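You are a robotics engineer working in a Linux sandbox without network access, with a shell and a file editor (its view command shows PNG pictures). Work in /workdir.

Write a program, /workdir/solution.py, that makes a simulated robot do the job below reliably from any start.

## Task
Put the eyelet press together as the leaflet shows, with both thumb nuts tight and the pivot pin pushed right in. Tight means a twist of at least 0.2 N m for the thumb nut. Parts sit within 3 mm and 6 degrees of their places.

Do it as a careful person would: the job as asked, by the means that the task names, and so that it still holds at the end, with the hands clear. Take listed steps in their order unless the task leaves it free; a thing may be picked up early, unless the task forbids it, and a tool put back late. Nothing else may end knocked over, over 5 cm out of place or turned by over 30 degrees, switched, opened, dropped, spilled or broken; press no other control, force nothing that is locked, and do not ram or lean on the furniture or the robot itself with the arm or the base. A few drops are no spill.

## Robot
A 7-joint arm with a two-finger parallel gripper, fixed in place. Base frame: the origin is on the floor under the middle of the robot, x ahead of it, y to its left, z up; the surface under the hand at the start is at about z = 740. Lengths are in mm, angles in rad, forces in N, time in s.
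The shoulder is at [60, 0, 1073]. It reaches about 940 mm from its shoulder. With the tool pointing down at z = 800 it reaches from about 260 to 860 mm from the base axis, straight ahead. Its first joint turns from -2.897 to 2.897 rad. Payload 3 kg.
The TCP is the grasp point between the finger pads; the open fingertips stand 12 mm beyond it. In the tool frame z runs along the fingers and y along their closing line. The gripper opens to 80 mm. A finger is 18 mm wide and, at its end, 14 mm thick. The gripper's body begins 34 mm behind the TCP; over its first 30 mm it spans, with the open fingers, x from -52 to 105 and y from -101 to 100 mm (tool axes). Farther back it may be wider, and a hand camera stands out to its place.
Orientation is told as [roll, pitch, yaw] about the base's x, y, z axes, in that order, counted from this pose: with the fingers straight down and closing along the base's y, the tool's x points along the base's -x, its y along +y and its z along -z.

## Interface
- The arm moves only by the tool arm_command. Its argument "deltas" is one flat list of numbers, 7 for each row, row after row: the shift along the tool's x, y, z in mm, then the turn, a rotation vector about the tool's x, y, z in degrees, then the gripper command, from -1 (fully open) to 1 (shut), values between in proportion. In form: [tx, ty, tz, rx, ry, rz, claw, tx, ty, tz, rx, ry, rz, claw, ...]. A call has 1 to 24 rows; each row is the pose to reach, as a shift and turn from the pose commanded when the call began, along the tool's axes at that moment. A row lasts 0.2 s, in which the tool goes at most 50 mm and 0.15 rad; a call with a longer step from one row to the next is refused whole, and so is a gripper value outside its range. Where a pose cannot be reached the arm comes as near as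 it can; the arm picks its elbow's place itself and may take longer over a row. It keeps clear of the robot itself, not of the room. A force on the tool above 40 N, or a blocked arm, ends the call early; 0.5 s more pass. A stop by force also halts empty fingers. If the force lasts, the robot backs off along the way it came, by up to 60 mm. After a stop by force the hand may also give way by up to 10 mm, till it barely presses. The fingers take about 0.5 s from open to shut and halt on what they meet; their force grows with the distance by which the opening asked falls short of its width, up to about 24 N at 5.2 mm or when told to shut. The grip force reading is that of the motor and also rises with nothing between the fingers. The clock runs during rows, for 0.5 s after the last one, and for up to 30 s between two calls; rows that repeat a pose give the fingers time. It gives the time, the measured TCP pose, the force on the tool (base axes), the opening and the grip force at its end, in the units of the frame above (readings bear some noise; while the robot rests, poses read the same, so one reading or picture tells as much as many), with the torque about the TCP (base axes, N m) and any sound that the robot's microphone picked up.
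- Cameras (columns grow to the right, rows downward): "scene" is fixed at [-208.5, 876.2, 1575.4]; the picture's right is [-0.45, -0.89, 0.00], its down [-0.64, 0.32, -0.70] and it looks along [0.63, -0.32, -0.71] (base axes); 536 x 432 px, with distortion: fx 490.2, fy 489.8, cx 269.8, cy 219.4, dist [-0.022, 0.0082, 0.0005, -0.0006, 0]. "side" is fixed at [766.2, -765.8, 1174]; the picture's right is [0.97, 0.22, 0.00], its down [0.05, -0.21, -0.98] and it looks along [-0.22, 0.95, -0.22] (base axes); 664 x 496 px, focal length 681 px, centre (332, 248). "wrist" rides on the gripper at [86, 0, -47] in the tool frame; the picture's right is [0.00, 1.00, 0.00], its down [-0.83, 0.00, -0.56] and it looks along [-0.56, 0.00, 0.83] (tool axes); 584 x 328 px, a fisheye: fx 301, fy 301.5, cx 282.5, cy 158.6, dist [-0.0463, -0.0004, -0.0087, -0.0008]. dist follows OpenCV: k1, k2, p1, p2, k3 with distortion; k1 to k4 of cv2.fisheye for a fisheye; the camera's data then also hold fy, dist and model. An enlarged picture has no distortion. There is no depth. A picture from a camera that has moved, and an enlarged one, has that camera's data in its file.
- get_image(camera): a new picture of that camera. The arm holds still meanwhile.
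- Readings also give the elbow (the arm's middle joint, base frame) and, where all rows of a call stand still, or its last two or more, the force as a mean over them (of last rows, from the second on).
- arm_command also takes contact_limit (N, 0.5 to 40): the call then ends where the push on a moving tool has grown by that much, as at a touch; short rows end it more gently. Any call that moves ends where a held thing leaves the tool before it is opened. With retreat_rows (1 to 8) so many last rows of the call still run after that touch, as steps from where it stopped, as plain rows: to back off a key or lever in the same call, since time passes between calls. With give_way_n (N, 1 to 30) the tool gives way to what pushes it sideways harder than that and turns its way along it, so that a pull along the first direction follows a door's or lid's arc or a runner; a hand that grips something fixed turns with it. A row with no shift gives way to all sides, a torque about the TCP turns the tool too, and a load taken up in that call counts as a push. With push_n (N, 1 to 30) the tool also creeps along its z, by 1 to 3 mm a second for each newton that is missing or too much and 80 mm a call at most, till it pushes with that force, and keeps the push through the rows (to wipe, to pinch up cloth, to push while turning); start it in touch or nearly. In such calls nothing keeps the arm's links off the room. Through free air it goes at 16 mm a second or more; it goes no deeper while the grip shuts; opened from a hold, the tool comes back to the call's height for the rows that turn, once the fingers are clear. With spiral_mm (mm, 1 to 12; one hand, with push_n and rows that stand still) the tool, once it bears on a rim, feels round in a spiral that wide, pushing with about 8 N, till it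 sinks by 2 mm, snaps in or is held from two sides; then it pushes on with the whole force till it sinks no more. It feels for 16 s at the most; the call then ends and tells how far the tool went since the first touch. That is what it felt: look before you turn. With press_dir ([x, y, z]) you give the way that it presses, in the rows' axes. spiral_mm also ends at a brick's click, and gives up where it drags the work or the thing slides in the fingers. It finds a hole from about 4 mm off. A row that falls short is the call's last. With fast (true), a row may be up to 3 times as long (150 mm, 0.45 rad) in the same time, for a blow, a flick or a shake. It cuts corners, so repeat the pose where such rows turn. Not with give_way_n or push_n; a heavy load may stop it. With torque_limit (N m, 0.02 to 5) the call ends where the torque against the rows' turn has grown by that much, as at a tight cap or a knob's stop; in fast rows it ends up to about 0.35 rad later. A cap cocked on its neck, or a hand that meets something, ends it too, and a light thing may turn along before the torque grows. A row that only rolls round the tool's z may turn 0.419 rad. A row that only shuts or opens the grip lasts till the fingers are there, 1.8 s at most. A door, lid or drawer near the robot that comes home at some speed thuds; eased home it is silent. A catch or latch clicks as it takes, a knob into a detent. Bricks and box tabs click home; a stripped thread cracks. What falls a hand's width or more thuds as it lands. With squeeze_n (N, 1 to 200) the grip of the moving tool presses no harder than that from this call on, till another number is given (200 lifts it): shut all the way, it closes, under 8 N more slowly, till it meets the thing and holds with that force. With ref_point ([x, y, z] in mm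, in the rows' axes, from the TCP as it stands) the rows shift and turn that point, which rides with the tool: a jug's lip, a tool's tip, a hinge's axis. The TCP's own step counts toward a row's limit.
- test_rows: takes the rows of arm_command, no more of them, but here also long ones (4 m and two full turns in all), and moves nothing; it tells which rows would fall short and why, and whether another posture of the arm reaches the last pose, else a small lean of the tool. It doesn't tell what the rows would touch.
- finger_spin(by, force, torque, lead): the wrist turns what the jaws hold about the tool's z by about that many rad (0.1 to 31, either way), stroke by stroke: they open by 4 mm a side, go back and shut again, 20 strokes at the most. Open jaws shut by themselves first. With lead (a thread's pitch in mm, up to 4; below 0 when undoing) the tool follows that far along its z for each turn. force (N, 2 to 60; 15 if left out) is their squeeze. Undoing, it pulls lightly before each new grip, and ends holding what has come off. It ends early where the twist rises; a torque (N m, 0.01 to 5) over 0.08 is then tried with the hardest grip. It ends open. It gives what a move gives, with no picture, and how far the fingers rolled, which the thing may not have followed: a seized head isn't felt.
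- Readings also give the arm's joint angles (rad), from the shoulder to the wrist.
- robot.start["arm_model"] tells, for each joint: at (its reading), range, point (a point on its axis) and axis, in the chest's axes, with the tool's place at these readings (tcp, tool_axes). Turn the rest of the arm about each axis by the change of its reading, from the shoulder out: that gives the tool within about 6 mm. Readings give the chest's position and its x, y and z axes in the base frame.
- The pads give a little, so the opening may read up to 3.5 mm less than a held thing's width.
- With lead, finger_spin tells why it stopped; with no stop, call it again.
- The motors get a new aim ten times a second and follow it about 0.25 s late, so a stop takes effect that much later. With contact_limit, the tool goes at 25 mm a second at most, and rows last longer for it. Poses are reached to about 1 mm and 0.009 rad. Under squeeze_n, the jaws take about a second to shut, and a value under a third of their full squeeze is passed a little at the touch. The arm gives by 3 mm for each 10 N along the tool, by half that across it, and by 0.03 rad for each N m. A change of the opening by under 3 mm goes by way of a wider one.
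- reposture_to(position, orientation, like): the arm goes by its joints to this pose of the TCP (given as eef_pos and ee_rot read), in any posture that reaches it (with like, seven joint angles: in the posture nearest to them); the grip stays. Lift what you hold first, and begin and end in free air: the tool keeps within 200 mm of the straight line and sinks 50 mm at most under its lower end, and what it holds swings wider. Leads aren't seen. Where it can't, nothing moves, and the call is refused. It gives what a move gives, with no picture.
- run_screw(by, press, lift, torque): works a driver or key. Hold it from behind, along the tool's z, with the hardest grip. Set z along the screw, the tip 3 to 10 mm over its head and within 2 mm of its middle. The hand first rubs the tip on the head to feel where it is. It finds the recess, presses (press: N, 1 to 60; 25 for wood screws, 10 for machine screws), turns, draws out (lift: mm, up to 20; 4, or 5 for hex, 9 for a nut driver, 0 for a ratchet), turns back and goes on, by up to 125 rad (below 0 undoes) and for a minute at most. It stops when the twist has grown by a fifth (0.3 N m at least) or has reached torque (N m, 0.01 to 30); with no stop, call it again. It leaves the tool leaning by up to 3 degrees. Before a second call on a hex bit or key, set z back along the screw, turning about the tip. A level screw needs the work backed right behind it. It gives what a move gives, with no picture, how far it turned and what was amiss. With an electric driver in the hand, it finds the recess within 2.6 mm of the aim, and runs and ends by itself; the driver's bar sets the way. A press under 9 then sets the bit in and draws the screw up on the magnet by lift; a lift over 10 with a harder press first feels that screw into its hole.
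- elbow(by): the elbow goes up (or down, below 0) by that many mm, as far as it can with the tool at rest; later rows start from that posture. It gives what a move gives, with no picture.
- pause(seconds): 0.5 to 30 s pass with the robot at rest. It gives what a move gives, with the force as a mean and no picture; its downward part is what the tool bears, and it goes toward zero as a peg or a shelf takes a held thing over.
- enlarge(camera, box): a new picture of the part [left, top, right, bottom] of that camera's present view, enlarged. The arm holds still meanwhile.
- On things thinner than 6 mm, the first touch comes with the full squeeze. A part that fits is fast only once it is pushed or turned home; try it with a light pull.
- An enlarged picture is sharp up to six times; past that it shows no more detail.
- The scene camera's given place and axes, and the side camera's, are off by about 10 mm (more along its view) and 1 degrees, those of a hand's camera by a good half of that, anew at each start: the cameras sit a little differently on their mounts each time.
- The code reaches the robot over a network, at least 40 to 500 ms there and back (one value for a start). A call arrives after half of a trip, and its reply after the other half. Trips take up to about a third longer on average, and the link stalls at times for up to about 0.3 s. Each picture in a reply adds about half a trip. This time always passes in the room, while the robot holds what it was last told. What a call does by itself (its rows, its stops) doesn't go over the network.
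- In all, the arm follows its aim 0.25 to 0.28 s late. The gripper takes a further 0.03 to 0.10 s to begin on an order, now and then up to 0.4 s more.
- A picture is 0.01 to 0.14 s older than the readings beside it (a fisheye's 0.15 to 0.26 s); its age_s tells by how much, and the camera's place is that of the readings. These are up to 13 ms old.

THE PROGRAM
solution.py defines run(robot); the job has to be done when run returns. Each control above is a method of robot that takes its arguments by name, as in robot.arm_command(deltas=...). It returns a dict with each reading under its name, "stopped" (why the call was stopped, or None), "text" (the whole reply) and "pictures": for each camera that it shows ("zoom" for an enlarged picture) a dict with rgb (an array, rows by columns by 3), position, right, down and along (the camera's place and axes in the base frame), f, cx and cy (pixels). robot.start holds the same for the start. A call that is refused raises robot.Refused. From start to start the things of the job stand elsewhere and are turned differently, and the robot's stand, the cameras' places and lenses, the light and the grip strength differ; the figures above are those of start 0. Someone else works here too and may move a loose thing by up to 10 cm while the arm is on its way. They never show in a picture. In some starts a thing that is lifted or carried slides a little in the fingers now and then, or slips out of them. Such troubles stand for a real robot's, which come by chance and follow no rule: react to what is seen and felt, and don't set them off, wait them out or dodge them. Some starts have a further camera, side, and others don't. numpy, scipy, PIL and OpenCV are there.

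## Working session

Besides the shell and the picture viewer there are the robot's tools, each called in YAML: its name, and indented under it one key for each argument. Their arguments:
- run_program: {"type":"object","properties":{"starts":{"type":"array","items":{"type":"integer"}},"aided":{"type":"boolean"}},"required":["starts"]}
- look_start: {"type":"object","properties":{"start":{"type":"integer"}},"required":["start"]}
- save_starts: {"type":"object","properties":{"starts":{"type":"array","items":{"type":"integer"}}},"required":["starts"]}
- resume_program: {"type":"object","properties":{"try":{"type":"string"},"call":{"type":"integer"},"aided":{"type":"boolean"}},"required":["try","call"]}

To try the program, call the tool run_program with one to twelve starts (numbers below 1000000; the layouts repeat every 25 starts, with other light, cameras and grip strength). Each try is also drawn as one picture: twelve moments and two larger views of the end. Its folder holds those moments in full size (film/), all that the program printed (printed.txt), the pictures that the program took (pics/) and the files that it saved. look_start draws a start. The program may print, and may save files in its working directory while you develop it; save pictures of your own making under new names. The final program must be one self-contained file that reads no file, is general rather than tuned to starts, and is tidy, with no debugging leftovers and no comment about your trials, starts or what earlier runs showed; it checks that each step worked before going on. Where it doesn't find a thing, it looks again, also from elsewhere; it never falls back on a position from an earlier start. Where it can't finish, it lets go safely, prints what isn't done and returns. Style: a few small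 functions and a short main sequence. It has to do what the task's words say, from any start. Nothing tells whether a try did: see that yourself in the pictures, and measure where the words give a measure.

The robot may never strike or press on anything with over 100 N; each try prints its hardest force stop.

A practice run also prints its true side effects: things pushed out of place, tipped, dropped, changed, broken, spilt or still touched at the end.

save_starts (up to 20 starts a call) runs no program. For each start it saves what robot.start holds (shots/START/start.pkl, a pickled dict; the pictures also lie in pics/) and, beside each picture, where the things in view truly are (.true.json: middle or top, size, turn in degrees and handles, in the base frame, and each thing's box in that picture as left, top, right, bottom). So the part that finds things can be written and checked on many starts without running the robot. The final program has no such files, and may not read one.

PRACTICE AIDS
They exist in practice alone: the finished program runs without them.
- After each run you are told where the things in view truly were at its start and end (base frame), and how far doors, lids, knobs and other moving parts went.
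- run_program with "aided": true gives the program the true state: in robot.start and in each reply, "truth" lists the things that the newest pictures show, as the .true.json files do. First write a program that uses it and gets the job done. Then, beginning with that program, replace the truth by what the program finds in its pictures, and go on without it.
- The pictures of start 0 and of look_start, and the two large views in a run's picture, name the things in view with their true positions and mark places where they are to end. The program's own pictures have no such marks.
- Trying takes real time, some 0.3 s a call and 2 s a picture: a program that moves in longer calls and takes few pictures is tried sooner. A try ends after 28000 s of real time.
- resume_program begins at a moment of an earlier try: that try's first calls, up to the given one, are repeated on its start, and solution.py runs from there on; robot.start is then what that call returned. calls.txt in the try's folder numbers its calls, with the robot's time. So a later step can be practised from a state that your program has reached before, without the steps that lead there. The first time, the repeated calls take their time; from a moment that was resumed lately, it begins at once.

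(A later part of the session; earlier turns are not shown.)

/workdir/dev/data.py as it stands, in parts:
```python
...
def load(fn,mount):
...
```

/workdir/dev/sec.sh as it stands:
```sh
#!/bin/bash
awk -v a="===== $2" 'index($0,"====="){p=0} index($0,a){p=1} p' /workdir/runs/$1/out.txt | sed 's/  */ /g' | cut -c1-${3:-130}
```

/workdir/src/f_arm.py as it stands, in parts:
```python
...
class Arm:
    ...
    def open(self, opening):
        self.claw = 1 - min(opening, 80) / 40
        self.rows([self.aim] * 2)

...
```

```bash
cd /workdir && grep -h "mount" runs/017*/out.txt | cut -c1-100; grep "seated" runs/017_start1/out.txt | sed 's/  */ /g'| cut -c1-100;  dev/sec.sh 017_start1 column | grep -v sink; dev/sec.sh 017_start1 pin;  dev/sec.sh 017_start0 pin | tail -22; dev/sec.sh 017_start0 head | head -16
```

```text
27 36s mount [-0.23 -1.56 -3.4 ] 739.38 [0.54 0.45 0.53 0.55]
29 44s mount [  8.91   7.6  -12.41] 738.69 [0.56 0.48 0.54 0.52]
27 40s mount [ 7.4  -0.74 -6.73] 739.28 [0.55 0.48 0.5  0.55]
27 36s mount [-8.37  3.24  1.27] 739.57 [0.52 0.42 0.46 0.53]
28 44s mount [-3.92  2.93  0.15] 739.96 [0.55 0.45 0.5  0.56]
27 40s mount [ 1.75 -0.57  1.25] 739.5 [0.55 0.42 0.48 0.52]
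73 192s [12] seated die score 0.65 moved [ 0.04 0.37 -0.64] [0.05 0.08 0.02]
116 284s [19] seated gauge score 0.33 moved [-1.62 0.82 -2.13] [ 0.44 0.54 -0.08]
278 582s [35] seated column score 0.48 moved [-0.22 0.15 -2.91] [-0.11 0.14 0.38]
317 662s [41] seated head score 0.54 moved [ 0.2 0.52 -0.47] [-0.08 -0.55 -0.03]
357 734s [47] seated nut 1 score 0.59 moved [-0.57 0.32 7.93] [0.03 0.22 0.07]
440 906s [49] seated nut 1 score 0.6 moved [-0.72 0.11 0.53] [ 0.32 -0.15 0.03]
460 945s [51] seated nut 1 score 0.65 moved [-0.43 -0.06 1.28] [ 0.31 -0.14 0.04]
483 989s [53] seated nut 1 score 0.62 moved [-0.38 0.11 1.45] [ 0.47 -0.11 0. ]
506 1032s [55] seated nut 1 score 0.5 moved [-0.37 0.91 0.9 ] [-0.11 0.43 -0.03]
529 1075s [57] seated nut 1 score 0.6 moved [-0.21 0.67 0.58] [-0.01 0.1 0.01]
552 1115s [59] seated nut 1 score 0.6 moved [-0.41 0.93 0.58] [ 0.45 -0.18 -0. ]
589 1182s [65] seated nut 2 score 0.47 moved [-0.72 0.11 7.88] [-0.07 0.18 -0.03]
672 1353s [67] seated nut 2 score 0.58 moved [-0.21 0.33 0.43] [ 0.13 0.06 -0.05]
695 1396s [69] seated nut 2 score 0.58 moved [-0.36 -0. 1.5 ] [-0.36 -0.6 -0.06]
718 1440s [71] seated nut 2 score 0.59 moved [-0.28 0.18 0.81] [ 0.52 -0.02 -0.05]
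738 1479s [73] seated nut 2 score 0.58 moved [-0.66 0.8 0.72] [ 0.53 -0.06 -0.11]
778 1552s [80] seated spring score 0.5 moved [ 1.29 0.63 -0.79] [-0.5 -0.55 -0.01]
847 1716s [90] seated ram score 0.44 moved [0.72 0.45 0.85] [0.06 0.29 0.04]
885 1790s [97] seated lever score 0.36 moved [ 0.43 0.35 -0.22] [-0.05 0.05 0.69]
932 1899s [105] seated pin score 0.54 moved [-0.58 -0.4 -0.52] [ 0.73 0.08 -0.01]
116 284s ===== column real 438
120 291s [20] locate column score 0.52 moved [-1.26 -1.08 0.01] [0. 0. 0.23]
120 291s plan column seat cost 1.94 5.17 2.15 slant (20, 0) at [ 0. 0. 54.] z [ 0. 0. -1.] x [-1. 0. 0.]
123 308s [21] last column score 0.6 moved [ 0.47 0.85 -0.01] [ 0. -0. -0.11]
127 318s down [-0.53 0.34 -0.75]
129 322s lifted 34 35.4 20.3
133 331s [22] press base score 0.36 moved [-1.19 0.76 -0. ] [ 0.01 0. -0.16]
134 331s [23] hold column score 0.21 moved [-0.54 -0.08 3.81] [ 0.02 -0.5 0.61]
137 338s [24] hold column score 0.27 moved [ 0.02 0.01 -0.05] [-0.06 0.29 0.18]
147 352s [25] hold column score 0.28 moved [-0.28 -0.02 0.05] [-0.03 -0.47 -0.03]
166 380s [26] hold column score 0.31 moved [0.12 0.02 0.02] [-0.06 0.26 -0.06]
185 408s [27] hold column score 0.33 moved [0.03 0.1 0.1 ] [-0.16 0.12 -0.03]
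205 438s [28] hold column score 0.37 moved [-0.04 0.07 0.2 ] [-0.14 -0.04 -0.25]
223 466s TROUBLE column it does not go in
229 481s [29] hold column score 0.46 moved [-0.23 0.17 0.18] [-0.33 -0.24 -0.32]
233 488s set down [0.43 0.53 0.71]
241 502s [30] locate column score 0.56 moved [-2.12 -0.54 -0.5 ] [-0. 0. -0.04]
241 502s plan column seat cost 1.94 0.0 2.15 slant (0, 0) at [ 0. 0. 54.] z [ 0. 0. -1.] x [-1. 0. 0.]
244 512s [31] last column score 0.6 moved [ 0.34 0.79 -0.01] [-0. -0. 0.2]
251 525s down [ 1.54 1.09 -0.42]
253 529s lifted 34 33.8 20.6
257 535s [32] press base score 0.4 moved [-0.16 0.03 -0.01] [0.01 0. 0.02]
258 535s [33] hold column score 0.57 moved [-0.38 -0.23 -0.16] [ 0.47 0.12 -0.23]
261 543s [34] hold column score 0.57 moved [-0.03 -0.04 0.01] [0.09 0.01 0.08]
278 582s [35] seated column score 0.48 moved [-0.22 0.15 -2.91] [-0.11 0.14 0.38]
885 1790s ===== pin real 2269
889 1799s [98] locate pin score 0.54 moved [ 0.54 -0.33 -0.99] [ 1.24 -0.93 0.86]
889 1799s plan pin seat cost 3.95 2.05 2.0 slant (0, 0) at [-9.53 0. 16.5 ] z [ 0.87 0. -0.5 ] x [-0.5 0. -0.87]
889 1799s TROUBLE pin it is out of reach
893 1812s [99] locate pin score 0.52 moved [-0.02 -0.1 -0.32] [ 0.1 -0.08 0.15]
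893 1812s plan pin seat cost 4.33 1.42 2.36 slant (0, 0) at [-10.83 0. 15.91] z [ 0.98 0. -0.17] x [-0.17 0. -0.98]
897 1827s [100] last pin score 0.51 moved [-0.68 -0.34 0.61] [-0.5 0.45 -0.05]
903 1839s down [-0.09 0.53 -0.54]
905 1844s lifted 16 14.6 21.8
909 1852s [101] press head score 0.35 moved [0.47 0.19 0.01] [0. 0. 0.22]
910 1852s [102] hold pin score 0.59 moved [-0.25 -0.12 -0.47] [ 0.07 0.48 -0.19]
914 1865s [103] press head score 0.32 moved [-0.25 -0.84 0. ] [ 0. -0. -0.01]
915 1865s [104] hold pin score 0.55 moved [-0.17 -0.02 0.14] [ 0.01 -0.3 -0.03]
921 1874s sink [-0.06 -0.22 25.34] [-0.43 -1.4 -0.28] 0.18
922 1880s sink [-0.39 -0.06 1.58] [-0.36 -0.3 -0.49] 0.18
923 1882s sink [-0.68 -0.03 0.43] [0.14 0. 0.42] 0.09
924 1883s sink [-0.68 -0.13 0.43] [-0.41 -0.7 1.14] 0.09
932 1899s [105] seated pin score 0.54 moved [-0.58 -0.4 -0.52] [ 0.73 0.08 -0.01]
933 1900s end real 2378
798 1606s TROUBLE pin it is out of reach
802 1619s [100] locate pin score 0.53 moved [-0.35 0.77 -0.86] [-0.06 -0.05 0.28]
802 1619s plan pin seat cost 3.68 1.66 1.6 slant (0, 0) at [-10.34 0. 14.76] z [ 0.94 0. -0.34] x [-0.34 0. -0.94]
802 1619s TROUBLE pin it is out of reach
806 1631s [101] locate pin score 0.51 moved [ 0.22 -0.22 -0.2 ] [-0.02 -0. -0.06]
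806 1631s plan pin seat cost 3.68 1.66 1.6 slant (0, 0) at [-10.34 0. 14.76] z [ 0.94 0. -0.34] x [-0.34 0. -0.94]
806 1631s TROUBLE pin it is out of reach
810 1643s [102] locate pin score 0.52 moved [-0.17 0.17 0.25] [ 0.08 -0.1 0.08]
810 1643s plan pin seat cost 4.33 1.45 1.86 slant (0, 0) at [-10.83 0. 15.91] z [ 0.98 0. -0.17] x [-0.17 0. -0.98]
814 1658s [103] last pin score 0.48 moved [ 0.26 -0.16 0.34] [-0.65 0.76 -0.32]
820 1669s down [-0.14 0.52 -0.34]
822 1673s lifted 16 15.0 24.1
826 1681s [104] press head score 0.36 moved [-0.5 0.09 -0. ] [ 0. 0. -0.03]
827 1681s [105] hold pin score 0.6 moved [-0.25 -0. -0.23] [0.03 0.08 0.06]
831 1694s [106] press head score 0.37 moved [ 0.35 -0.26 0. ] [ 0. -0. 0.13]
832 1694s [107] hold pin score 0.61 moved [-0.12 0.01 0.09] [-0. -0.31 0.02]
838 1702s sink [-0.6 -0.08 24.67] [0.21 0.3 0.64] 0.28
839 1708s sink [-0.71 0.13 2.48] [ 0.78 -1.6 1.63] 0.31
840 1710s sink [-0.71 -0.16 0.22] [-0.65 1.69 6.01] 0.31
841 1712s sink [-0.75 -0.16 0.15] [ 1.7 -0.5 0.99] 0.32
850 1729s [108] seated pin score 0.56 moved [-0.58 -0.42 0.01] [ 1.17 -0.41 -0.01]
851 1730s end real 2292
187 461s ===== head real 665
191 471s [34] locate head score 0.52 moved [-0.36 -0.77 0.01] [0.01 0.01 0.1 ]
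191 471s plan head seat cost 2.22 0.33 0.48 slant (0, 0) at [-2.55 0. 29.22] z [-0.34 0. -0.94] x [ 0.94 -0. -0.34]
194 484s [35] last head score 0.42 moved [ 0.3 -0.78 -0. ] [-0. -0. -0.04]
200 496s down [ 1.08 0.81 -0.41]
202 500s lifted 34 34.2 24.3
206 510s [36] press base score 0.15 moved [0.17 0.38 0.01] [-0. -0. 0.48]
208 516s [37] press base score 0.0 moved [0. 0. 0.] [ 0. -0. -0.]
220 530s [38] press base score 0.0 moved [0. 0. 0.] [ 0. -0. -0.]
230 541s TROUBLE head the press is not to be seen
235 555s [39] hold head score 0.37 moved [-0.11 -0.03 -0.41] [0.1 0.09 0. ]
238 561s set down [ 0.37 -0.33 0.74]
246 577s [40] locate head score 0.54 moved [-0.4 1.34 -0.63] [-0.02 -0. -0.03]
246 577s plan head seat cost 2.22 0.33 0.48 slant (0, 0) at [-2.55 0. 29.22] z [-0.34 0. -0.94] x [-0.94 0. 0.34]
249 589s [41] last head score 0.53 moved [ 0.45 -1.03 0.01] [0. 0.01 0. ]
256 601s down [0.26 0.1 0.74]
```

```bash
cd /workdir && dev/sec.sh 017_start3 "nut 1" | tail -36; for s in 0 1 3 7 12 14; do grep -B1 "twist 0.[234]" runs/017_start$s/out.txt | grep twist | sed 's/  */ /g'; done; for s in 3 7 12 14; do dev/sec.sh 017_start$s pin | grep "sink\|seated\|  >" | tail -3; done; grep -h "heard" runs/017*/out.txt | head -3; python - <<'E'
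import pickle,glob
for f in sorted(glob.glob('runs/017*/log.pkl')):
    print(f,[(i+1,r['heard']) for i,(n,k,r) in enumerate(pickle.load(open(f,'rb'))[1]) if r.get('heard')])
E
```

```text
241 602s twist 0.12 108.4 [ 0.7 -0.3 0.8] 24.7 -0.01
244 608s twist 0.12 108.57 [ 3.2 1.5 -0.3] 24.6 -0.01
247 615s twist 0.12 108.23 [ 0.4 0.1 -0.8] 24.6 0.01
250 621s twist 0.12 108.28 [-0.7 -0.9 3.2] 24.2 -0.04
253 628s twist 0.12 108.51 [-0.6 2.8 -1.8] 24.0 -0.03
256 635s twist 0.12 108.51 [ 0.5 -0.7 0.5] 24.2 -0.02
259 641s twist 0.12 108.28 [-0.3 -1.1 -0.5] 24.7 -0.01
262 648s twist 0.12 108.4 [ 1.1 -0.6 0.1] 24.7 -0.02
265 654s twist 0.12 108.51 [-0.2 -0.7 0.6] 24.4 0.01
268 661s twist 0.12 108.4 [-0.2 0.3 0. ] 24.3 -0.03
271 668s twist 0.12 108.51 [-0.2 0. -0.6] 24.7 -0.02
274 674s twist 0.12 108.28 [ 0.5 0.1 -0.1] 24.6 -0.03
277 681s twist 0.12 108.51 [-0.8 0. 0.6] 24.8 -0.02
280 687s twist 0.12 107.83 [-0.5 0.3 0.6] 24.6 -0.09
283 699s twist 0.4 58.31 [-0.3 0.8 0.3] 24.7 0.24
291 714s [40] seated nut 1 score 0.54 moved [ 0.29 0.1 -0.19] [ 0.64 -0.75 -0.07]
293 716s [41] last nut 1 score 0.49 moved [ 0.28 -0.43 0.01] [ 0. 0. -2.41]
300 730s down [ 0.25 0.55 -0.38]
303 735s twist 0.12 16.8 [-1.8 2. -0.8] 25.2 0.06
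306 745s twist 0.34 59.19 [ 3.3 1.7 -0.1] 24.8 -0.05
314 760s [42] seated nut 1 score 0.51 moved [0.09 0.45 0.23] [ 0.28 -0.47 -0.1 ]
316 763s [43] last nut 1 score 0.51 moved [-0.39 0.01 0.01] [ 0. 0. -0.49]
323 777s down [ 0.2 -0.54 -0.04]
326 782s twist 0.12 18.11 [-0.1 0.7 -0.9] 25.1 0.13
329 791s twist 0.28 59.64 [0.1 0.5 2.1] 25.2 0.0
337 806s [44] seated nut 1 score 0.56 moved [0.15 0.84 0.61] [ 0.89 -0.63 -0.02]
339 809s [45] last nut 1 score 0.54 moved [-0.48 -0.18 0.01] [ 0. 0. -0.54]
346 823s down [-0.3 -0.56 -0.2 ]
349 829s twist 0.12 53.87 [ 0.3 0.3 -0.1] 24.8 0.17
352 839s twist 0.27 59.32 [3.3 1.5 1.3] 25.1 0.01
360 854s [46] seated nut 1 score 0.56 moved [0.07 1.09 0.46] [ 0.39 -0.31 -0.08]
362 857s [47] last nut 1 score 0.5 moved [-0.83 -0.21 0.01] [ 0. -0. 0.22]
369 871s down [-0.01 -0.38 0.51]
372 876s twist 0.12 21.92 [-0.7 -0.1 -0.2] 25.2 0.13
375 882s twist 0.27 31.0 [0.2 0. 2.6] 24.5 -0.05
383 898s [48] seated nut 1 score 0.56 moved [0.34 1.2 0.72] [ 0.86 -0.26 -0.08]
381 844s twist 0.12 101.97 [-0.6 0.7 0.6] 24.6 0.0
384 856s twist 0.4 58.31 [-3.7 -2.6 2.7] 24.9 0.2
401 886s twist 0.12 18.18 [ 0.3 -0.1 0.3] 25.2 0.12
404 894s twist 0.34 58.73 [-0.8 -0.6 -1.2] 25.0 -0.02
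422 925s twist 0.12 16.87 [ 1.6 -0.8 -0.6] 25.2 0.12
425 931s twist 0.28 32.31 [ 0.5 0.2 -0.7] 24.7 0.04
542 1150s twist 0.12 6.31 [-1. -0.2 -0.1] 25.2 0.11
545 1158s twist 0.4 42.98 [ 0.6 2.1 -0.8] 24.5 -0.09
429 878s twist 0.12 9.08 [-2.4 -0.2 1.8] 25.0 -0.03
432 890s twist 0.4 58.8 [-1.1 -1.3 0.1] 24.9 0.17
449 922s twist 0.12 29.9 [ 1.6 -0.6 -2. ] 24.9 0.09
452 931s twist 0.34 59.24 [-5.7 -2. 4. ] 25.3 0.1
472 965s twist 0.12 31.19 [0.3 0.4 0.6] 24.9 0.01
475 974s twist 0.28 58.79 [-5.5 -3.7 -0.3] 25.3 0.02
495 1009s twist 0.12 28.68 [0.8 0.6 1.3] 24.8 0.0
498 1018s twist 0.27 59.24 [-2.8 -3.4 3.9] 25.2 0.03
518 1051s twist 0.12 30.11 [-1.4 -0.4 0.7] 25.3 0.09
521 1060s twist 0.27 58.78 [-2. -0.1 -1.2] 24.8 -0.03
541 1094s twist 0.12 5.37 [-0.3 0.5 -0.8] 25.6 0.1
544 1100s twist 0.27 23.44 [ 2.1 0.7 -0.3] 24.3 0.06
661 1328s twist 0.12 23.9 [0.8 1.4 0.3] 24.8 0.07
664 1338s twist 0.4 58.79 [-1.7 -2.3 0.8] 25.1 0.15
684 1372s twist 0.12 1.01 [-0.5 1.2 -0.5] 24.7 0.15
687 1381s twist 0.34 59.37 [-1.6 1.3 -0.3] 25.6 0.05
707 1415s twist 0.12 1.13 [-1.1 -1.4 1.1] 24.8 0.12
710 1424s twist 0.28 59.08 [-4.4 -3.7 1.8] 25.4 0.03
727 1456s twist 0.12 0.74 [ 0.9 2.1 -0.3] 24.7 0.15
730 1463s twist 0.27 36.57 [-1. 1.3 0.2] 24.4 0.07
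280 687s twist 0.12 107.83 [-0.5 0.3 0.6] 24.6 -0.09
283 699s twist 0.4 58.31 [-0.3 0.8 0.3] 24.7 0.24
303 735s twist 0.12 16.8 [-1.8 2. -0.8] 25.2 0.06
306 745s twist 0.34 59.19 [ 3.3 1.7 -0.1] 24.8 -0.05
326 782s twist 0.12 18.11 [-0.1 0.7 -0.9] 25.1 0.13
329 791s twist 0.28 59.64 [0.1 0.5 2.1] 25.2 0.0
349 829s twist 0.12 53.87 [ 0.3 0.3 -0.1] 24.8 0.17
352 839s twist 0.27 59.32 [3.3 1.5 1.3] 25.1 0.01
372 876s twist 0.12 21.92 [-0.7 -0.1 -0.2] 25.2 0.13
375 882s twist 0.27 31.0 [0.2 0. 2.6] 24.5 -0.05
492 1129s twist 0.12 22.0 [-1.3 1.5 2.1] 24.6 -0.05
495 1140s twist 0.4 59.13 [ 2.4 1.9 -0.6] 25.2 0.2
513 1174s twist 0.12 3.76 [0.3 0.1 1.1] 24.6 0.19
516 1183s twist 0.34 59.19 [0.7 0.1 3.8] 25.0 0.03
539 1235s twist 0.12 107.95 [ 0.9 0.9 -0.4] 24.4 0.02
542 1239s twist 0.28 0.61 [0. 1.4 0.2] 24.5 0.1
311 698s twist 0.12 13.69 [-1. -1.1 0.7] 24.6 0.04
314 705s twist 0.4 18.51 [-0.5 1.3 -0.1] 24.3 -0.01
426 942s twist 0.12 108.13 [-1.1 2.4 0. ] 24.6 -0.12
429 949s twist 0.4 17.13 [-1.6 -0.7 2. ] 24.2 -0.13
312 691s twist 0.12 9.85 [-0.8 -0.3 -0.4] 24.5 -0.01
315 698s twist 0.4 18.79 [-0.1 0.3 -0.3] 24.3 0.0
432 929s twist 0.12 106.86 [ 0.1 -0.1 -1.1] 24.7 -0.05
435 936s twist 0.4 16.71 [-0.3 -0.5 0.1] 24.2 -0.04
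339 712s twist 0.12 27.17 [ 0. 1.3 -0.6] 24.5 -0.12
342 719s twist 0.4 15.07 [-0.2 1.6 0. ] 24.0 -0.19
458 938s twist 0.12 13.13 [-0.7 3.1 1. ] 24.7 0.05
461 944s twist 0.4 15.7 [ 1.7 -0.9 -0.5] 24.5 -0.17
708 1609s sink [ 0.26 -0.56 1.21] [ 0.15 -0.4 3.84] 0.41
709 1611s sink [ 0.27 -0.43 1.09] [-0.49 -0.7 3.27] 0.32
717 1629s [87] seated pin score 0.56 moved [ 0.68 -0.6 0.15] [ 1.04 -0.12 -0.01]
727 1541s sink [-0.28 -0.4 0.61] [-1.07 -1.59 5.14] 0.07
728 1543s sink [-0.35 -0.38 0.63] [ 0.24 -1.29 3.73] 0.13
736 1559s [92] seated pin score 0.57 moved [ 0.09 -0.27 -0.34] [ 1.46 -0.11 0. ]
1004 1948s sink [-0.26 -0.32 0.55] [-1.64 -0.19 3.68] 0.36
1005 1950s sink [-0.08 -0.62 0.04] [-2.14 -0.09 3.7 ] 0.36
1014 1968s [124] seated pin score 0.6 moved [ 0.03 -0.07 0.45] [ 1.65 0.4 -0.03]
638 1292s sink [-0.4 -0.31 0.89] [-0.14 -0.8 5.42] 0.37
639 1294s sink [-0.4 -0.31 0.89] [-0.48 -1.1 3.93] 0.37
647 1308s [85] seated pin score 0.45 moved [-0.23 0.22 0.2 ] [0.99 0.31 0. ]
runs/017_start0/log.pkl []
runs/017_start1/log.pkl []
runs/017_start12/log.pkl []
runs/017_start14/log.pkl []
runs/017_start2/log.pkl []
runs/017_start3/log.pkl []
runs/017_start5/log.pkl []
runs/017_start7/log.pkl []
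```

```bash
cd /workdir && ls && wc -l src/*.py && cat build.py && cat src/a_geometry.py src/b_shapes.py
```

```text
build.py
dev
m.png
m2.png
m3.png
mont.py
pics
runs
shots
solution.py
src
start0
tl.py
tl2.py
   58 src/a_geometry.py
  132 src/b_shapes.py
   96 src/c_models.py
  159 src/d_vision.py
  120 src/e_find.py
  145 src/f_arm.py
  131 src/g_plan.py
  262 src/h_bench.py
  103 src/i_route.py
  240 src/j_steps.py
 1446 total
"""build.py            -> final solution.py (no #dbg lines)
build.py dev [stop=NAME] [from=RUN:CALL] [extra=FILE] -> with logging harness"""
import sys,glob,pickle,re
parts=[open(f).read().strip('\n') for f in sorted(glob.glob('/workdir/src/*.py'))]
s='\n\n\n'.join(parts)+'\n'
if 'dev' in sys.argv:
    o=dict(a.split('=') for a in sys.argv[2:])
    if 'extra' in o: s+=open(o['extra']).read()
    s+=open('/workdir/dev/harness.py').read()+f"STOP={o.get('stop')!r}\n"
    if 'from' in o:
        r,c=o['from'].split(':');st,_,_,states=pickle.load(open(f'/workdir/runs/{r}/log.pkl','rb'))
        s+=f"START=pickle.loads({pickle.dumps(st)!r})\nSTATE=pickle.loads({states[int(c)]!r})\n"
    else: s+='START=STATE=None\n'
else: s=''.join(l for l in s.splitlines(True) if not l.rstrip().endswith('#dbg'))
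compile(s,'solution.py','exec');open('/workdir/solution.py','w').write(s);print(s.count('\n'),'lines')
from collections import namedtuple
from functools import cache, cached_property
from itertools import product

import cv2
import numpy as np
from numpy.linalg import inv, norm
from scipy.spatial.transform import Rotation

# ---------------------------------------------------------------- poses (4 x 4, mm and degrees)

X, Y, Z = np.eye(3)
DOWN = np.diag([-1.0, 1.0, -1.0, 1.0])


def unit(v):
    return v / np.maximum(norm(v, axis=-1, keepdims=True), 1e-12)


def pose(axes=np.eye(3), at=(0, 0, 0)):
    T = np.eye(4)
    T[:3, :3], T[:3, 3] = axes, at
    return T


def shift(x=0.0, y=0.0, z=0.0):
    return pose(at=(x, y, z))


def turn(axis, degrees):
    return pose(cv2.Rodrigues(np.radians(degrees) * np.asarray(axis, float))[0])


def nudge(step):
    """Pose from a shift (mm) and a rotation vector (rad)."""
    return pose(cv2.Rodrigues(np.array(step[3:], float))[0], step[:3])


def rotvec(T):
    return Rotation.from_matrix(T[:3, :3]).as_rotvec()


def apply(T, points):
    return np.asarray(points, float) @ T[:3, :3].T + T[:3, 3]


def heading(v):
    return np.degrees(np.arctan2(v[1], v[0]))


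def angle(a, b):
    return np.degrees(np.arccos(np.clip(unit(a) @ unit(b), -1, 1)))


def between(A, B, share):
    D = inv(A) @ B
    return A @ nudge(share * np.r_[D[:3, 3], rotvec(D)])


# ---------------------------------------------------------------- shapes, made of convex solids

def circle(r, z, x=0.0, n=36):
    a = np.arange(n) * 2 * np.pi / n
    return np.c_[x + r * np.cos(a), r * np.sin(a), np.full(n, z)]


def oblong(x0, x1, half, z, corner=0.0, n=2):
    """Level outline whose corners are sharp, cut off (n = 2) or round."""
    mids = [(x1 - corner, half - corner), (x0 + corner, half - corner),
            (x0 + corner, corner - half), (x1 - corner, corner - half)]
    return np.array([(x + corner * np.cos(a), y + corner * np.sin(a), z) for k, (x, y) in enumerate(mids)
                     for a in np.pi / 2 * (k + np.linspace(0, 1, n if corner else 1))])


class Solid:
    """The convex body through a row of outlines, with its faces and edges."""

    def __init__(self, outlines, paint, bevel=0.5):
        self.outlines, self.corners, self.paint, self.bevel = np.array(outlines), np.concatenate(outlines), paint, bevel
        a, b = self.outlines, np.roll(outlines, -1, 1)
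        ends = np.cross(a, b).sum(1, keepdims=True) + 0 * a
        n = unit(np.r_[ends[:1], np.cross((b - a)[:-1] + (b - a)[1:], a[1:] - a[:-1]), ends[-1:]])
        n *= np.sign(np.sum(n * (np.r_[a[:1], a] - self.corners.mean(0)), 2))[..., None]
        faces = slice(a.shape[1] - 1, 1 - a.shape[1])
        self.normals, self.offsets = np.concatenate(n)[faces], np.sum(n * np.r_[a[:1], a], 2).ravel()[faces]
        self.edges = np.concatenate([*np.dstack([a, b, n[:-1], n[1:]]),
                                     *np.dstack([a[:-1], a[1:], n[1:-1], np.roll(n[1:-1], 1, 1)])])

    def distance(self, points):
        return (points @ self.normals.T - self.offsets).max(1)

    def top(self, xy, T):
        """The height of the solid, in this pose, over each of the places; 0 beside it."""
        normals = self.normals @ T[:3, :3].T
        up = np.where(np.abs(normals[:, 2]) < 1e-6, 1e-6, normals[:, 2])
        z = (self.offsets + normals @ T[:3, 3] - xy @ normals[:, :2].T) / up
        high = z[..., up > 0].min(-1)
        return np.where(high >= z[..., up < 0].max(-1), high, 0)

    def hides(self, points, eye):
        out = points @ self.normals.T - self.offsets + 0.15
        rate = (eye - points) @ self.normals.T
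        cross = -out / np.where(np.abs(rate) < 1e-9, 1e-9, rate)
        return np.where(rate < 0, cross, 0).max(1) < np.where(rate < 0, 1, cross).min(1)


def slab(x0, x1, half, z0, z1, paint, corner=0.0, n=2, bevel=0.5):
    return [Solid([oblong(x0, x1, half, z, corner, n) for z in (z0, z1)], paint, bevel)]


def lathe(profile, paint, at=np.eye(4), bevel=0.3):
    """A solid of revolution about z through a list of (radius, height)."""
    return [Solid([apply(at, circle(r, z)) for r, z in profile], paint, bevel)]


def plate(outline, y0, y1, paint, bevel=0.4):
    """An outline of (x, z), drawn out along y."""
    x, z = np.transpose(outline)
    return [Solid([np.c_[x, 0 * x + y, z] for y in (y0, y1)], paint, bevel)]


def moved(solids, T):
    return [Solid(apply(T, s.outlines), s.paint, s.bevel) for s in solids]


def rim(r, at):
    """Edges of a circle on a flat face, such as the mouth of a hole."""
    ring = apply(at, circle(r, 0, n=20))
    return np.c_[ring, np.roll(ring, -1, 0), np.tile(at[:3, 2], (len(ring), 2))]


def stroke(a, b, normal):
    """A straight edge on a flat face."""
    return np.r_[a, b, normal, normal][None]


class Shape:
    """Solids and rims, with points spread along their edges."""

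    def __init__(self, solids, rims=(), spacing=2.0):
        groups = [s.edges for s in solids] + list(rims)
        edges = np.concatenate(groups)
        self.solids, self.corners = solids, np.unique(edges[:, :6].reshape(-1, 3), axis=0)
        self.middle, self.half = (self.corners.max(0) + self.corners.min(0)) / 2, np.ptp(self.corners, axis=0) / 2
        owner = np.repeat(np.arange(len(groups)), [len(g) for g in groups])
        length = norm(edges[:, 3:6] - edges[:, :3], axis=1)
        count = np.maximum(1, length / spacing + 0.437).astype(int)
        share = np.concatenate([(np.arange(c) + 0.5) / c for c in count])[:, None]
        edges, owner = np.repeat(edges, count, 0), np.repeat(owner, count)
        self.points = edges[:, :3] * (1 - share) + edges[:, 3:6] * share
        self.along, self.n1, self.n2 = unit(edges[:, 3:6] - edges[:, :3]), edges[:, 6:9], edges[:, 9:]
        self.owner, self.is_rim = owner, owner >= len(solids)
        self.weight = np.where(self.is_rim, 1, np.minimum(1, np.repeat(length / count, count) / spacing))
        self.weight *= (np.bincount(owner, self.weight)[owner] / self.weight.sum()) ** -0.4 / 1.5
        self.bevel = np.array([s.bevel for s in solids] + [0] * len(rims))[owner]
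        self.paint = np.array([s.paint for s in solids] + [""] * len(rims))[owner]
        covered = [self.distance(self.points + 0.1 * n - 0.05 * unit(self.n1 + self.n2)) < 0 for n in (self.n1, self.n2)]
        self.seam = (covered[0] | covered[1]) & ~self.is_rim
        self.sharp = (np.sum(self.n1 * self.n2, 1) < 0.6) | self.is_rim

    @cached_property
    def inside(self):
        """For each paint, a few points that lie within solids of that paint."""
        core = np.array([s.corners.mean(0) for s in self.solids])
        i = np.random.default_rng(0).choice(len(self.points), 40, p=unit(self.weight * ~self.is_rim) ** 2)
        points = 0.75 * self.points[i] + 0.25 * core[self.owner[i]]
        return [(paint, points[self.paint[i] == paint]) for paint in set(self.paint[i])]

    def distance(self, points):
        return np.min([np.full(len(points), 1e3)] + [s.distance(points) for s in self.solids], 0)

    def hides(self, points, eye):
        near = norm(np.cross(unit(points - eye), self.middle - eye), axis=1) < norm(self.half)
        if near.any():
            near[near] = np.any([s.hides(points[near], eye) for s in self.solids], 0)
        return near

    def edges_seen(self, eye):
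        """Indices and places of the edge points that show from the eye."""
        ray = unit(eye - self.points)
        f1, f2 = np.sum(ray * self.n1, 1), np.sum(ray * self.n2, 1)
        outline = f1 * f2 < 0
        i = np.flatnonzero((outline | self.sharp & (np.minimum(f1, f2) > 0.08)) & ~self.seam)
        i = i[~self.hides(self.points[i], eye)]
        both, bevel = self.n1[i] + self.n2[i], self.bevel[i, None]
        out = unit(np.cross(ray[i], self.along[i]))
        out = np.where(outline[i, None], out * np.sign(np.sum(out * both, 1))[:, None], unit(both))
        core = self.points[i] - bevel * both / (1 + np.sum(self.n1[i] * self.n2[i], 1))[:, None]
        return i, core + bevel * out
```

```bash
cd /workdir && cat src/c_models.py src/d_vision.py
```

```text
# ---------------------------------------------------------------- the parts, the trays and the hand

STUDS, BOSS, PIVOT = (31.5, 86.5), -65.5, (-39.2, 60.5)
FLOOR, STUD_TOP, PITCH = 4.0, 123.2, 1.25
MOUNT = pose(np.c_[Y, unit(np.array([-0.827, 0, -0.5622])), unit(np.array([-0.5622, 0, 0.827]))], (85.8, 0, -46.5))


def base_shape():
    studs = [s for x in STUDS for s in lathe([(3.9, 17), (3.9, STUD_TOP - 1), (3, STUD_TOP)], "steel", shift(x))]
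    return Shape(slab(-107.5, 107.5, 42.5, 1, 17, "green", 14, 6, 1.0) + studs
                 + lathe([(17, 17), (15.1, 33.8)], "green", shift(BOSS)), [rim(4.2, shift(BOSS, 0, 33.8))], 2.5)


def head_shape():
    cheek = [(-56.5, 51.2), (-16.5, 51.2), (-16.5, 62.2), (-27.5, 72), (-49.5, 72), (-56.5, 64)]
    solids = (slab(-94.5, 94.5, 17, 0, 25.8, "green", 6.2) + slab(-56.5, -16.5, 13, 25.8, 51.2, "green")
              + plate(cheek, 5.3, 13, "green") + plate(cheek, -13, -5.3, "green")
              + lathe([(8.7, 25.8), (8.2, 30)], "steel", shift(-74.5)))
    bores = [rim(3.15, shift(PIVOT[0], 13 * s, PIVOT[1]) @ turn(X, -90 * s)) for s in (-1, 1)]
    return Shape(solids, bores + [rim(4.4, shift(x, 0, 25.8)) for x in (22.5, 77.5)] + [rim(7, shift(-74.5, 0, 30))])


def lever_shape():
    handle = [(8.9, 42.6), (10.45, 46.5), (10.45, 93.8), (10.1, 96.7), (7.2, 98.8), (0.1, 100.5)]
    solids = (slab(-13.1, 18.7, 5, 0, 29.2, "steel") + lathe(handle, "red", HANDLE, 0)
              + plate([(-13.1, 14.5), (-13.1, 29.1), (-43.3, 20.1), (-43.3, 14.5)], -5, 5, "steel")
              + plate([(-4.9, 29.2), (10.4, 29.2), (18.5, 80), (7.9, 80)], -5, 5, "steel"))
    return Shape(solids, [rim(3.6, shift(-0.2, 5 * s, 13.9) @ turn(X, -90 * s)) for s in (-1, 1)])


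def tray_shape(half, fittings, holes=()):
    walls = [s for side in (0, 180) for s in moved(
        moved(slab(6 - half, half - 6, 1.7, 0, 12, "cream"), shift(0, 118.3))
        + slab(half - 3.4, half, 114, 0, 12, "cream"), turn(Z, side))]
    blocks = [s for x, y, a, b, top in fittings for s in moved(slab(-a, a, b, FLOOR, top, "cream"), shift(x, y))]
    return Shape(slab(2 - half, half - 2, 118, 0, FLOOR, "cream", 5) + walls + blocks,
                 [rim(r, shift(*at)) for r, *at in holes], 4)


@cache
def hand_shape(opening, whole=True):
    """The fingers and, if whole, the gripper's body with its cameras and the wrist."""
    knuckle = oblong(-10.5, 10.5, 6, -26) + 20.5 * Y
    finger = (plate([(-9, -6), (9, -6), (9, 9), (6, 12), (-6, 12), (-9, 9)], 0, 14, "black")
              + [Solid([knuckle, end], "white") for end in (oblong(-9, 9, 3.5, -6) + 10.5 * Y, knuckle - 9 * Z)])
    solids = [s for side in (0, 180) for s in moved(finger, turn(Z, side) @ shift(0, opening / 2))]
    if whole:
        solids += (plate([(-19, -34), (19, -34), (30, -100), (-30, -100)], -102, 102, "white")
                   + slab(-52, -24, 21, -86, -43, "black") + moved(slab(-16, 16, 16, -28, 0, "black"), MOUNT)
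                   + plate([(25, -92), (85, -58), (92, -70), (32, -104)], -8, 8, "black")
                   + slab(-48, 48, 48, -270, -100, "white", 28) + slab(-30, 30, 90, -150, -100, "white"))
    return Shape(solids, spacing=5)


def pad_marks(opening):
    """The crisp edges of both finger pads."""
    return Shape([], [stroke(*(np.add(ends, opening / 2 * Y) * (1, side, 1)), X) for ends in PAD_EDGES for side in (-1, 1)], 0.4)


def leaflet_shape():
    """The board that leans at the back of the table, with the lines between its pictures."""
    lean = turn(X, 60)
    lines = [((x, 8, 0), (x, 270, 0)) for x in np.linspace(-204, 204, 5)] + [((-204, y, 0), (204, y, 0)) for y in (8, 96)]
    return Shape(moved(slab(-213.5, 213.5, 151, -3, 0, "paper"), lean @ shift(0, 151)),
                 [stroke(*apply(lean, ends), lean[:3, 2]) for ends in lines], 6)


PAD_EDGES = [((9, 9.35, -5), (9, 9.35, 7)), ((9, 14.25, -5), (9, 14.25, 7)), ((-7, 8.3, -6), (7, 8.3, -6)),
             ((7.5, 0, 10.4), (7.5, 13, 10.4)), ((-9, 1, -5.7), (-9, 8, -5.7)), ((9, 1, -5.9), (9, 8, -5.9))]
HANDLE = shift(4.3, 0, 30) @ turn(Y, 10.05)
NUT = Shape(lathe([(13.1, 5.1), (13.1, 16.3)], "brass", bevel=0.45) + lathe([(7.9, 0), (7.9, 5.1)], "brass"),
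            [rim(4.45, shift(z=16.3))], 1)
SHAPES = {
    "base": base_shape(),
    "head": head_shape(),
    "column": Shape(slab(-44.5, 44.5, 17, 0, 55, "green", 5.1), [rim(4.45, shift(x, 0, 55)) for x in (-27.5, 27.5)]),
    "gauge": Shape(slab(-71.1, 71.1, 17, 0, 6, "black", 3) + slab(-71.1, -63.5, 14, 6, 34, "black"),
                   [rim(4.5, shift(x, 0, 6)) for x in (-1, 54)]),
    "lever": lever_shape(),
    "nut 1": NUT,
    "nut 2": NUT,
    "ram": Shape(lathe([(13, 0), (13, 10.9)], "black", bevel=0.4)
                 + lathe([(3.9, -64.9), (6, -56.1), (6, 0)], "steel"), spacing=1.5),
    "pin": Shape(lathe([(7.95, 0), (7.95, 16.1)], "black", bevel=1.5)
                 + lathe([(1.8, -30), (3, -28.4), (3, 0)], "steel"), spacing=1),
    "die": Shape(lathe([(10, 12.4), (10, 25.1)], "steel", bevel=1) + lathe([(2.5, 0), (3.9, 1.5), (3.9, 12.4)], "steel"),
                 [rim(7.5, shift(z=25.1)), rim(2, shift(z=29.1))], 1),
    "spring": Shape(lathe([(11.6, 0), (11.6, 21.3)], "steel", bevel=1), [rim(9.5, shift(z=21.3))], 1),
    "narrow tray": tray_shape(110, [(-65, 75, 10.5, 10.5, 44), (-65, -75, 9, 9, 20), (-65, 0, 7, 7, 12),
                                    (43, 82.5, 20, 1.5, 12), (43, 67.5, 20, 1.5, 12), (36, -13, 9.5, 7, 6.5)],
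                              [(6.5, -65, 75, 44), (4.5, -65, -75, 20)]),
    "wide tray": tray_shape(125, [(-50, -75, 3, 20, 12), (40, -75, 3, 20, 12)]),
    "leaflet": leaflet_shape(),
}


# ---------------------------------------------------------------- pictures, and fitting shapes to their edges

class View:
    """An enlarged picture of the hand camera and the tool pose that it was taken from."""

    def __init__(self, picture, tool, mount, opening, wide):
        self.rgb, self.tool, self.mount, self.opening = picture["rgb"], tool, mount, opening
        self.f, self.centre = picture["f"], np.array([picture["cx"], picture["cy"]]) - 0.5
        self.size = np.array(self.rgb.shape[1::-1])
        rgb = self.rgb.astype(np.float32) + 20
        around = cv2.blur(cv2.blur(rgb.mean(2), (29, 29)), (29, 29))[..., None] + 12
        r, g, b = cv2.GaussianBlur((rgb / around) ** 1.5 / 1.5, (0, 0), 0.8).transpose(2, 0, 1)
        self.tone = np.dstack([(r + g + b) / 3, 2.5 * (r - g), 2.0 * (g - b)])
        self.wide, self.hand, self.screens = wide, {}, []

    @property
    def camera(self):
        return self.tool @ self.mount

    @cached_property
    def paints(self):
        """For each paint, how much each pixel looks like it (0 to 1), judged against the table's wood."""
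        r, g, b = np.log(cv2.GaussianBlur(self.rgb.astype(np.float32), (0, 0), 1.2) + 6).transpose(2, 0, 1)
        light, red, yellow = (v - np.median(v[::4, ::4]) for v in ((r + g + b) / 3, r - g, g - b))
        green = ramp(red - yellow, -0.12, -0.28) * ramp(red, -0.08, -0.18)
        pale = ramp(red + yellow, -0.04, -0.18) * (1 - green)
        grain = cv2.GaussianBlur(np.abs(light - cv2.GaussianBlur(light, (0, 0), 3)), (0, 0), 2)
        return {"green": green, "red": ramp(red, 0.25, 0.55), "brass": ramp(yellow - red, 0.1, 0.3) * ramp(yellow, 0, 0.2),
                "black": ramp(light, 0, -0.6) * ramp(red + yellow, 0.1, -0.15) * (1 - green),
                "cream": pale * ramp(light, -0.6, -0.2), "steel": pale * ramp(grain, 0.01, 0.09),
                "paper": ramp(red + yellow, -0.1, -0.3) * ramp(cv2.blur(grain * (red + yellow < -0.2), (41, 41)), 0.01, 0.05)}

    def project(self, points):
        x, y, z = self.camera[:3, :3].T @ np.reshape(points, (-1, 3)).T + inv(self.camera)[:3, 3:]
        scale = self.f / np.maximum(z, 1)
        return np.c_[x * scale + self.centre[0], y * scale + self.centre[1]].reshape(*np.shape(points)[:-1], 2)

    def on_level(self, pixels, z):
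        """Where the rays through these pixels meet the height z."""
        flat = (np.asarray(pixels, float) - self.centre) / self.f
        ray = np.concatenate([flat, np.ones_like(flat[..., :1])], -1) @ self.camera[:3, :3].T
        return self.camera[:3, 3] + ray * (z - self.camera[2, 3]) / np.minimum(ray[..., 2:], -1e-3)

    def frames(self, px):
        u, v = px[..., 0], px[..., 1]
        return (u > 3) & (v > 3) & (u < self.size[0] - 4) & (v < self.size[1] - 4)

    def shows(self, points):
        return self.frames(self.project(points)) & ~hidden(points, self.camera[:3, 3], self.screens)

    def edges(self, shape, T):
        """The shape's edge points in sight: indices, places in the shape, pixels and directions across."""
        i, local = shape.edges_seen(apply(inv(T), self.camera[:3, 3]))
        seen = self.shows(apply(T, local))
        i, local = i[seen], local[seen]
        px = self.project(apply(T, local))
        along = unit(self.project(apply(T, local + 0.1 * shape.along[i])) - px)
        return i, local, px, along[:, ::-1] * (1, -1)


def hidden(points, eye, things):
    return np.any([np.zeros(len(points))] + [shape.hides(apply(inv(T), points), apply(inv(T), eye))
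                                             for shape, T in things], 0)


def ramp(value, none, full):
    return np.clip((value - none) / (full - none), 0, 1)


def sample(image, px):
    px = px.astype(np.float32)
    return cv2.remap(image, px[..., 0], px[..., 1], cv2.INTER_LINEAR, borderMode=cv2.BORDER_REPLICATE)


def nearest_edges(view, px, across, reach):
    """How far across from each pixel a like-running edge lies, and how clear that edge is (0 to 1)."""
    steps = np.arange(-int(reach) - 3, int(reach) + 4.0)
    line, along = px[:, None] + steps[:, None] * across[:, None], (across[:, ::-1] * (1, -1))[:, None]
    left, mid, right = (sample(view.tone, line + k * along) for k in (-2, 0, 2))
    mean = (left + mid + right) / 3
    slope = norm(mean[:, 2:] - mean[:, :-2], axis=2) / 2
    askew = norm(right - left, axis=2)[:, 2:-2] / 4
    a, b, c = slope[:, :-2], slope[:, 1:-1], slope[:, 2:]
    strength = np.maximum(b - 1.5 * askew - 0.004, 0) * ((b >= a) & (b > c))
    clear = strength / (strength + 0.025)
    k = np.argmax(clear * np.exp(-1.2 * (steps[2:-2] / reach) ** 2), 1)
    a, b, c, clear = (v[np.arange(len(k)), k] for v in (a, b, c, clear))
    return steps[2:-2][k] + np.clip((c - a) / np.maximum(2 * (2 * b - a - c), 1e-9), -0.5, 0.5), clear


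def edge_errors(shape, T, view, reach):
    """For each edge point in sight: its misfit (mm), clearness, weight, place, and the way that the misfit runs."""
    i, local, px, across = view.edges(shape, T)
    if len(i) == 0:
        return np.zeros(0), np.zeros(0), np.zeros(0), local, local
    p = apply(inv(view.camera) @ T, local)
    scale = p[:, 2] / view.f
    offset, clear = nearest_edges(view, px, across, np.clip(reach / np.median(scale), 2.5, 60))
    way = np.c_[across, -np.sum(across * p[:, :2], 1) / p[:, 2]] @ view.camera[:3, :3].T
    return offset * scale, clear, shape.weight[i], apply(T, local), way


def slopes(frame, places, ways):
    """How the misfits change with a small shift and turn in this frame."""
    ways = ways @ frame[:3, :3]
    return np.c_[ways, np.cross(apply(inv(frame), places), ways)]


def robust_step(A, errors, weights, reach, so_far, spread):
    """Least squares that passes over stray edges and stays within about the spread (mm, degrees) of the guess."""
    prior = (0.4 / np.multiply(spread, np.resize([1, 1, 1, *np.radians([1, 1, 1])], len(spread)))) ** 2
    step = np.zeros(len(spread))
    for _ in range(4):
        w = weights / (1 + ((errors - A @ step) * 2.5 / reach) ** 2) ** 2
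        step = np.linalg.solve(A.T @ (A * w[:, None]) + np.diag(prior), A.T @ (w * errors) - prior * so_far)
    return step


def narrowing(reach):
    return [r for r in (12, 9, 7, 5, 4, 3, 2.4, 1.8, 1.3, 1, 0.8, 0.7) if r <= reach]


def fit(shape, T, views, spread, reach, frame=None):
    """The pose near T that lays the shape's edges on those of the pictures, and how well it does (0 to 1)."""
    frame = shift(*apply(T, shape.middle)) if frame is None else frame
    local, so_far = inv(frame) @ T, np.zeros(6)
    for r in narrowing(reach):
        errors, clear, weight, places, ways = map(np.concatenate, zip(*(
            edge_errors(shape, frame @ local, view, r) for view in views)))
        step = robust_step(slopes(frame, places, ways), errors, clear * weight, r, so_far, spread)
        frame, so_far = frame @ nudge(step), so_far + step
    pixel = np.mean([norm(frame[:3, 3] - view.camera[:3, 3]) / view.f for view in views])
    met = np.sum(weight * clear * np.exp(-(errors / (0.25 + 0.7 * pixel)) ** 2))
    return frame @ local, met / (weight.sum() + 0.2 * shape.weight[shape.sharp & ~shape.seam].sum())


def fit_held(shape, T, view):
    """(Score, pose) of a part between the fingers: near T, unless it has clearly slid or swung there."""
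    found = []
    for drop, tilt, swing in [(0, 0, 0.15), *product((0, 3, 6, 10, -3), (0, -5, 5, -11, 11), [2])]:
        U = shift(z=-drop) @ view.tool @ turn(Y, tilt) @ inv(view.tool) @ T
        U, score = fit(shape, U, [view], [0.3, 0.1, 0.3, 0.3, swing, 0.5], 1.8 + swing, view.tool)
        found.append((score - 0.025 * swing - 0.002 * norm(apply(U - T, shape.corners), axis=1).max(), U))
    return max(found, key=lambda f: f[0])


def calibrate(mount, base, views, finger_views, reach):
    """Corrects the camera's mount in place, from pictures of the base and of the fingers; gives the base's pose."""
    so_far, fingers = np.zeros(12), [pad_marks(80)] * len(finger_views)
    for r in np.repeat(narrowing(reach), 2):
        rows = []
        for view, shape in zip(views + finger_views, [SHAPES["base"]] * len(views) + fingers):
            errors, clear, weight, places, ways = edge_errors(shape, base if view in views else view.tool, view, r)
            A = np.c_[slopes(base, places, ways) * (view in views), -slopes(view.camera, places, ways)]
            rows.append((A, errors, clear * weight))
        step = robust_step(*map(np.concatenate, zip(*rows)), r, so_far, [20, 20, 5, 0.05, 0.05, 5, 8, 8, 8, 1, 1, 1])
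        base, mount[:], so_far = base @ nudge(step[:6]), mount @ nudge(step[6:]), so_far + step
    return base
```

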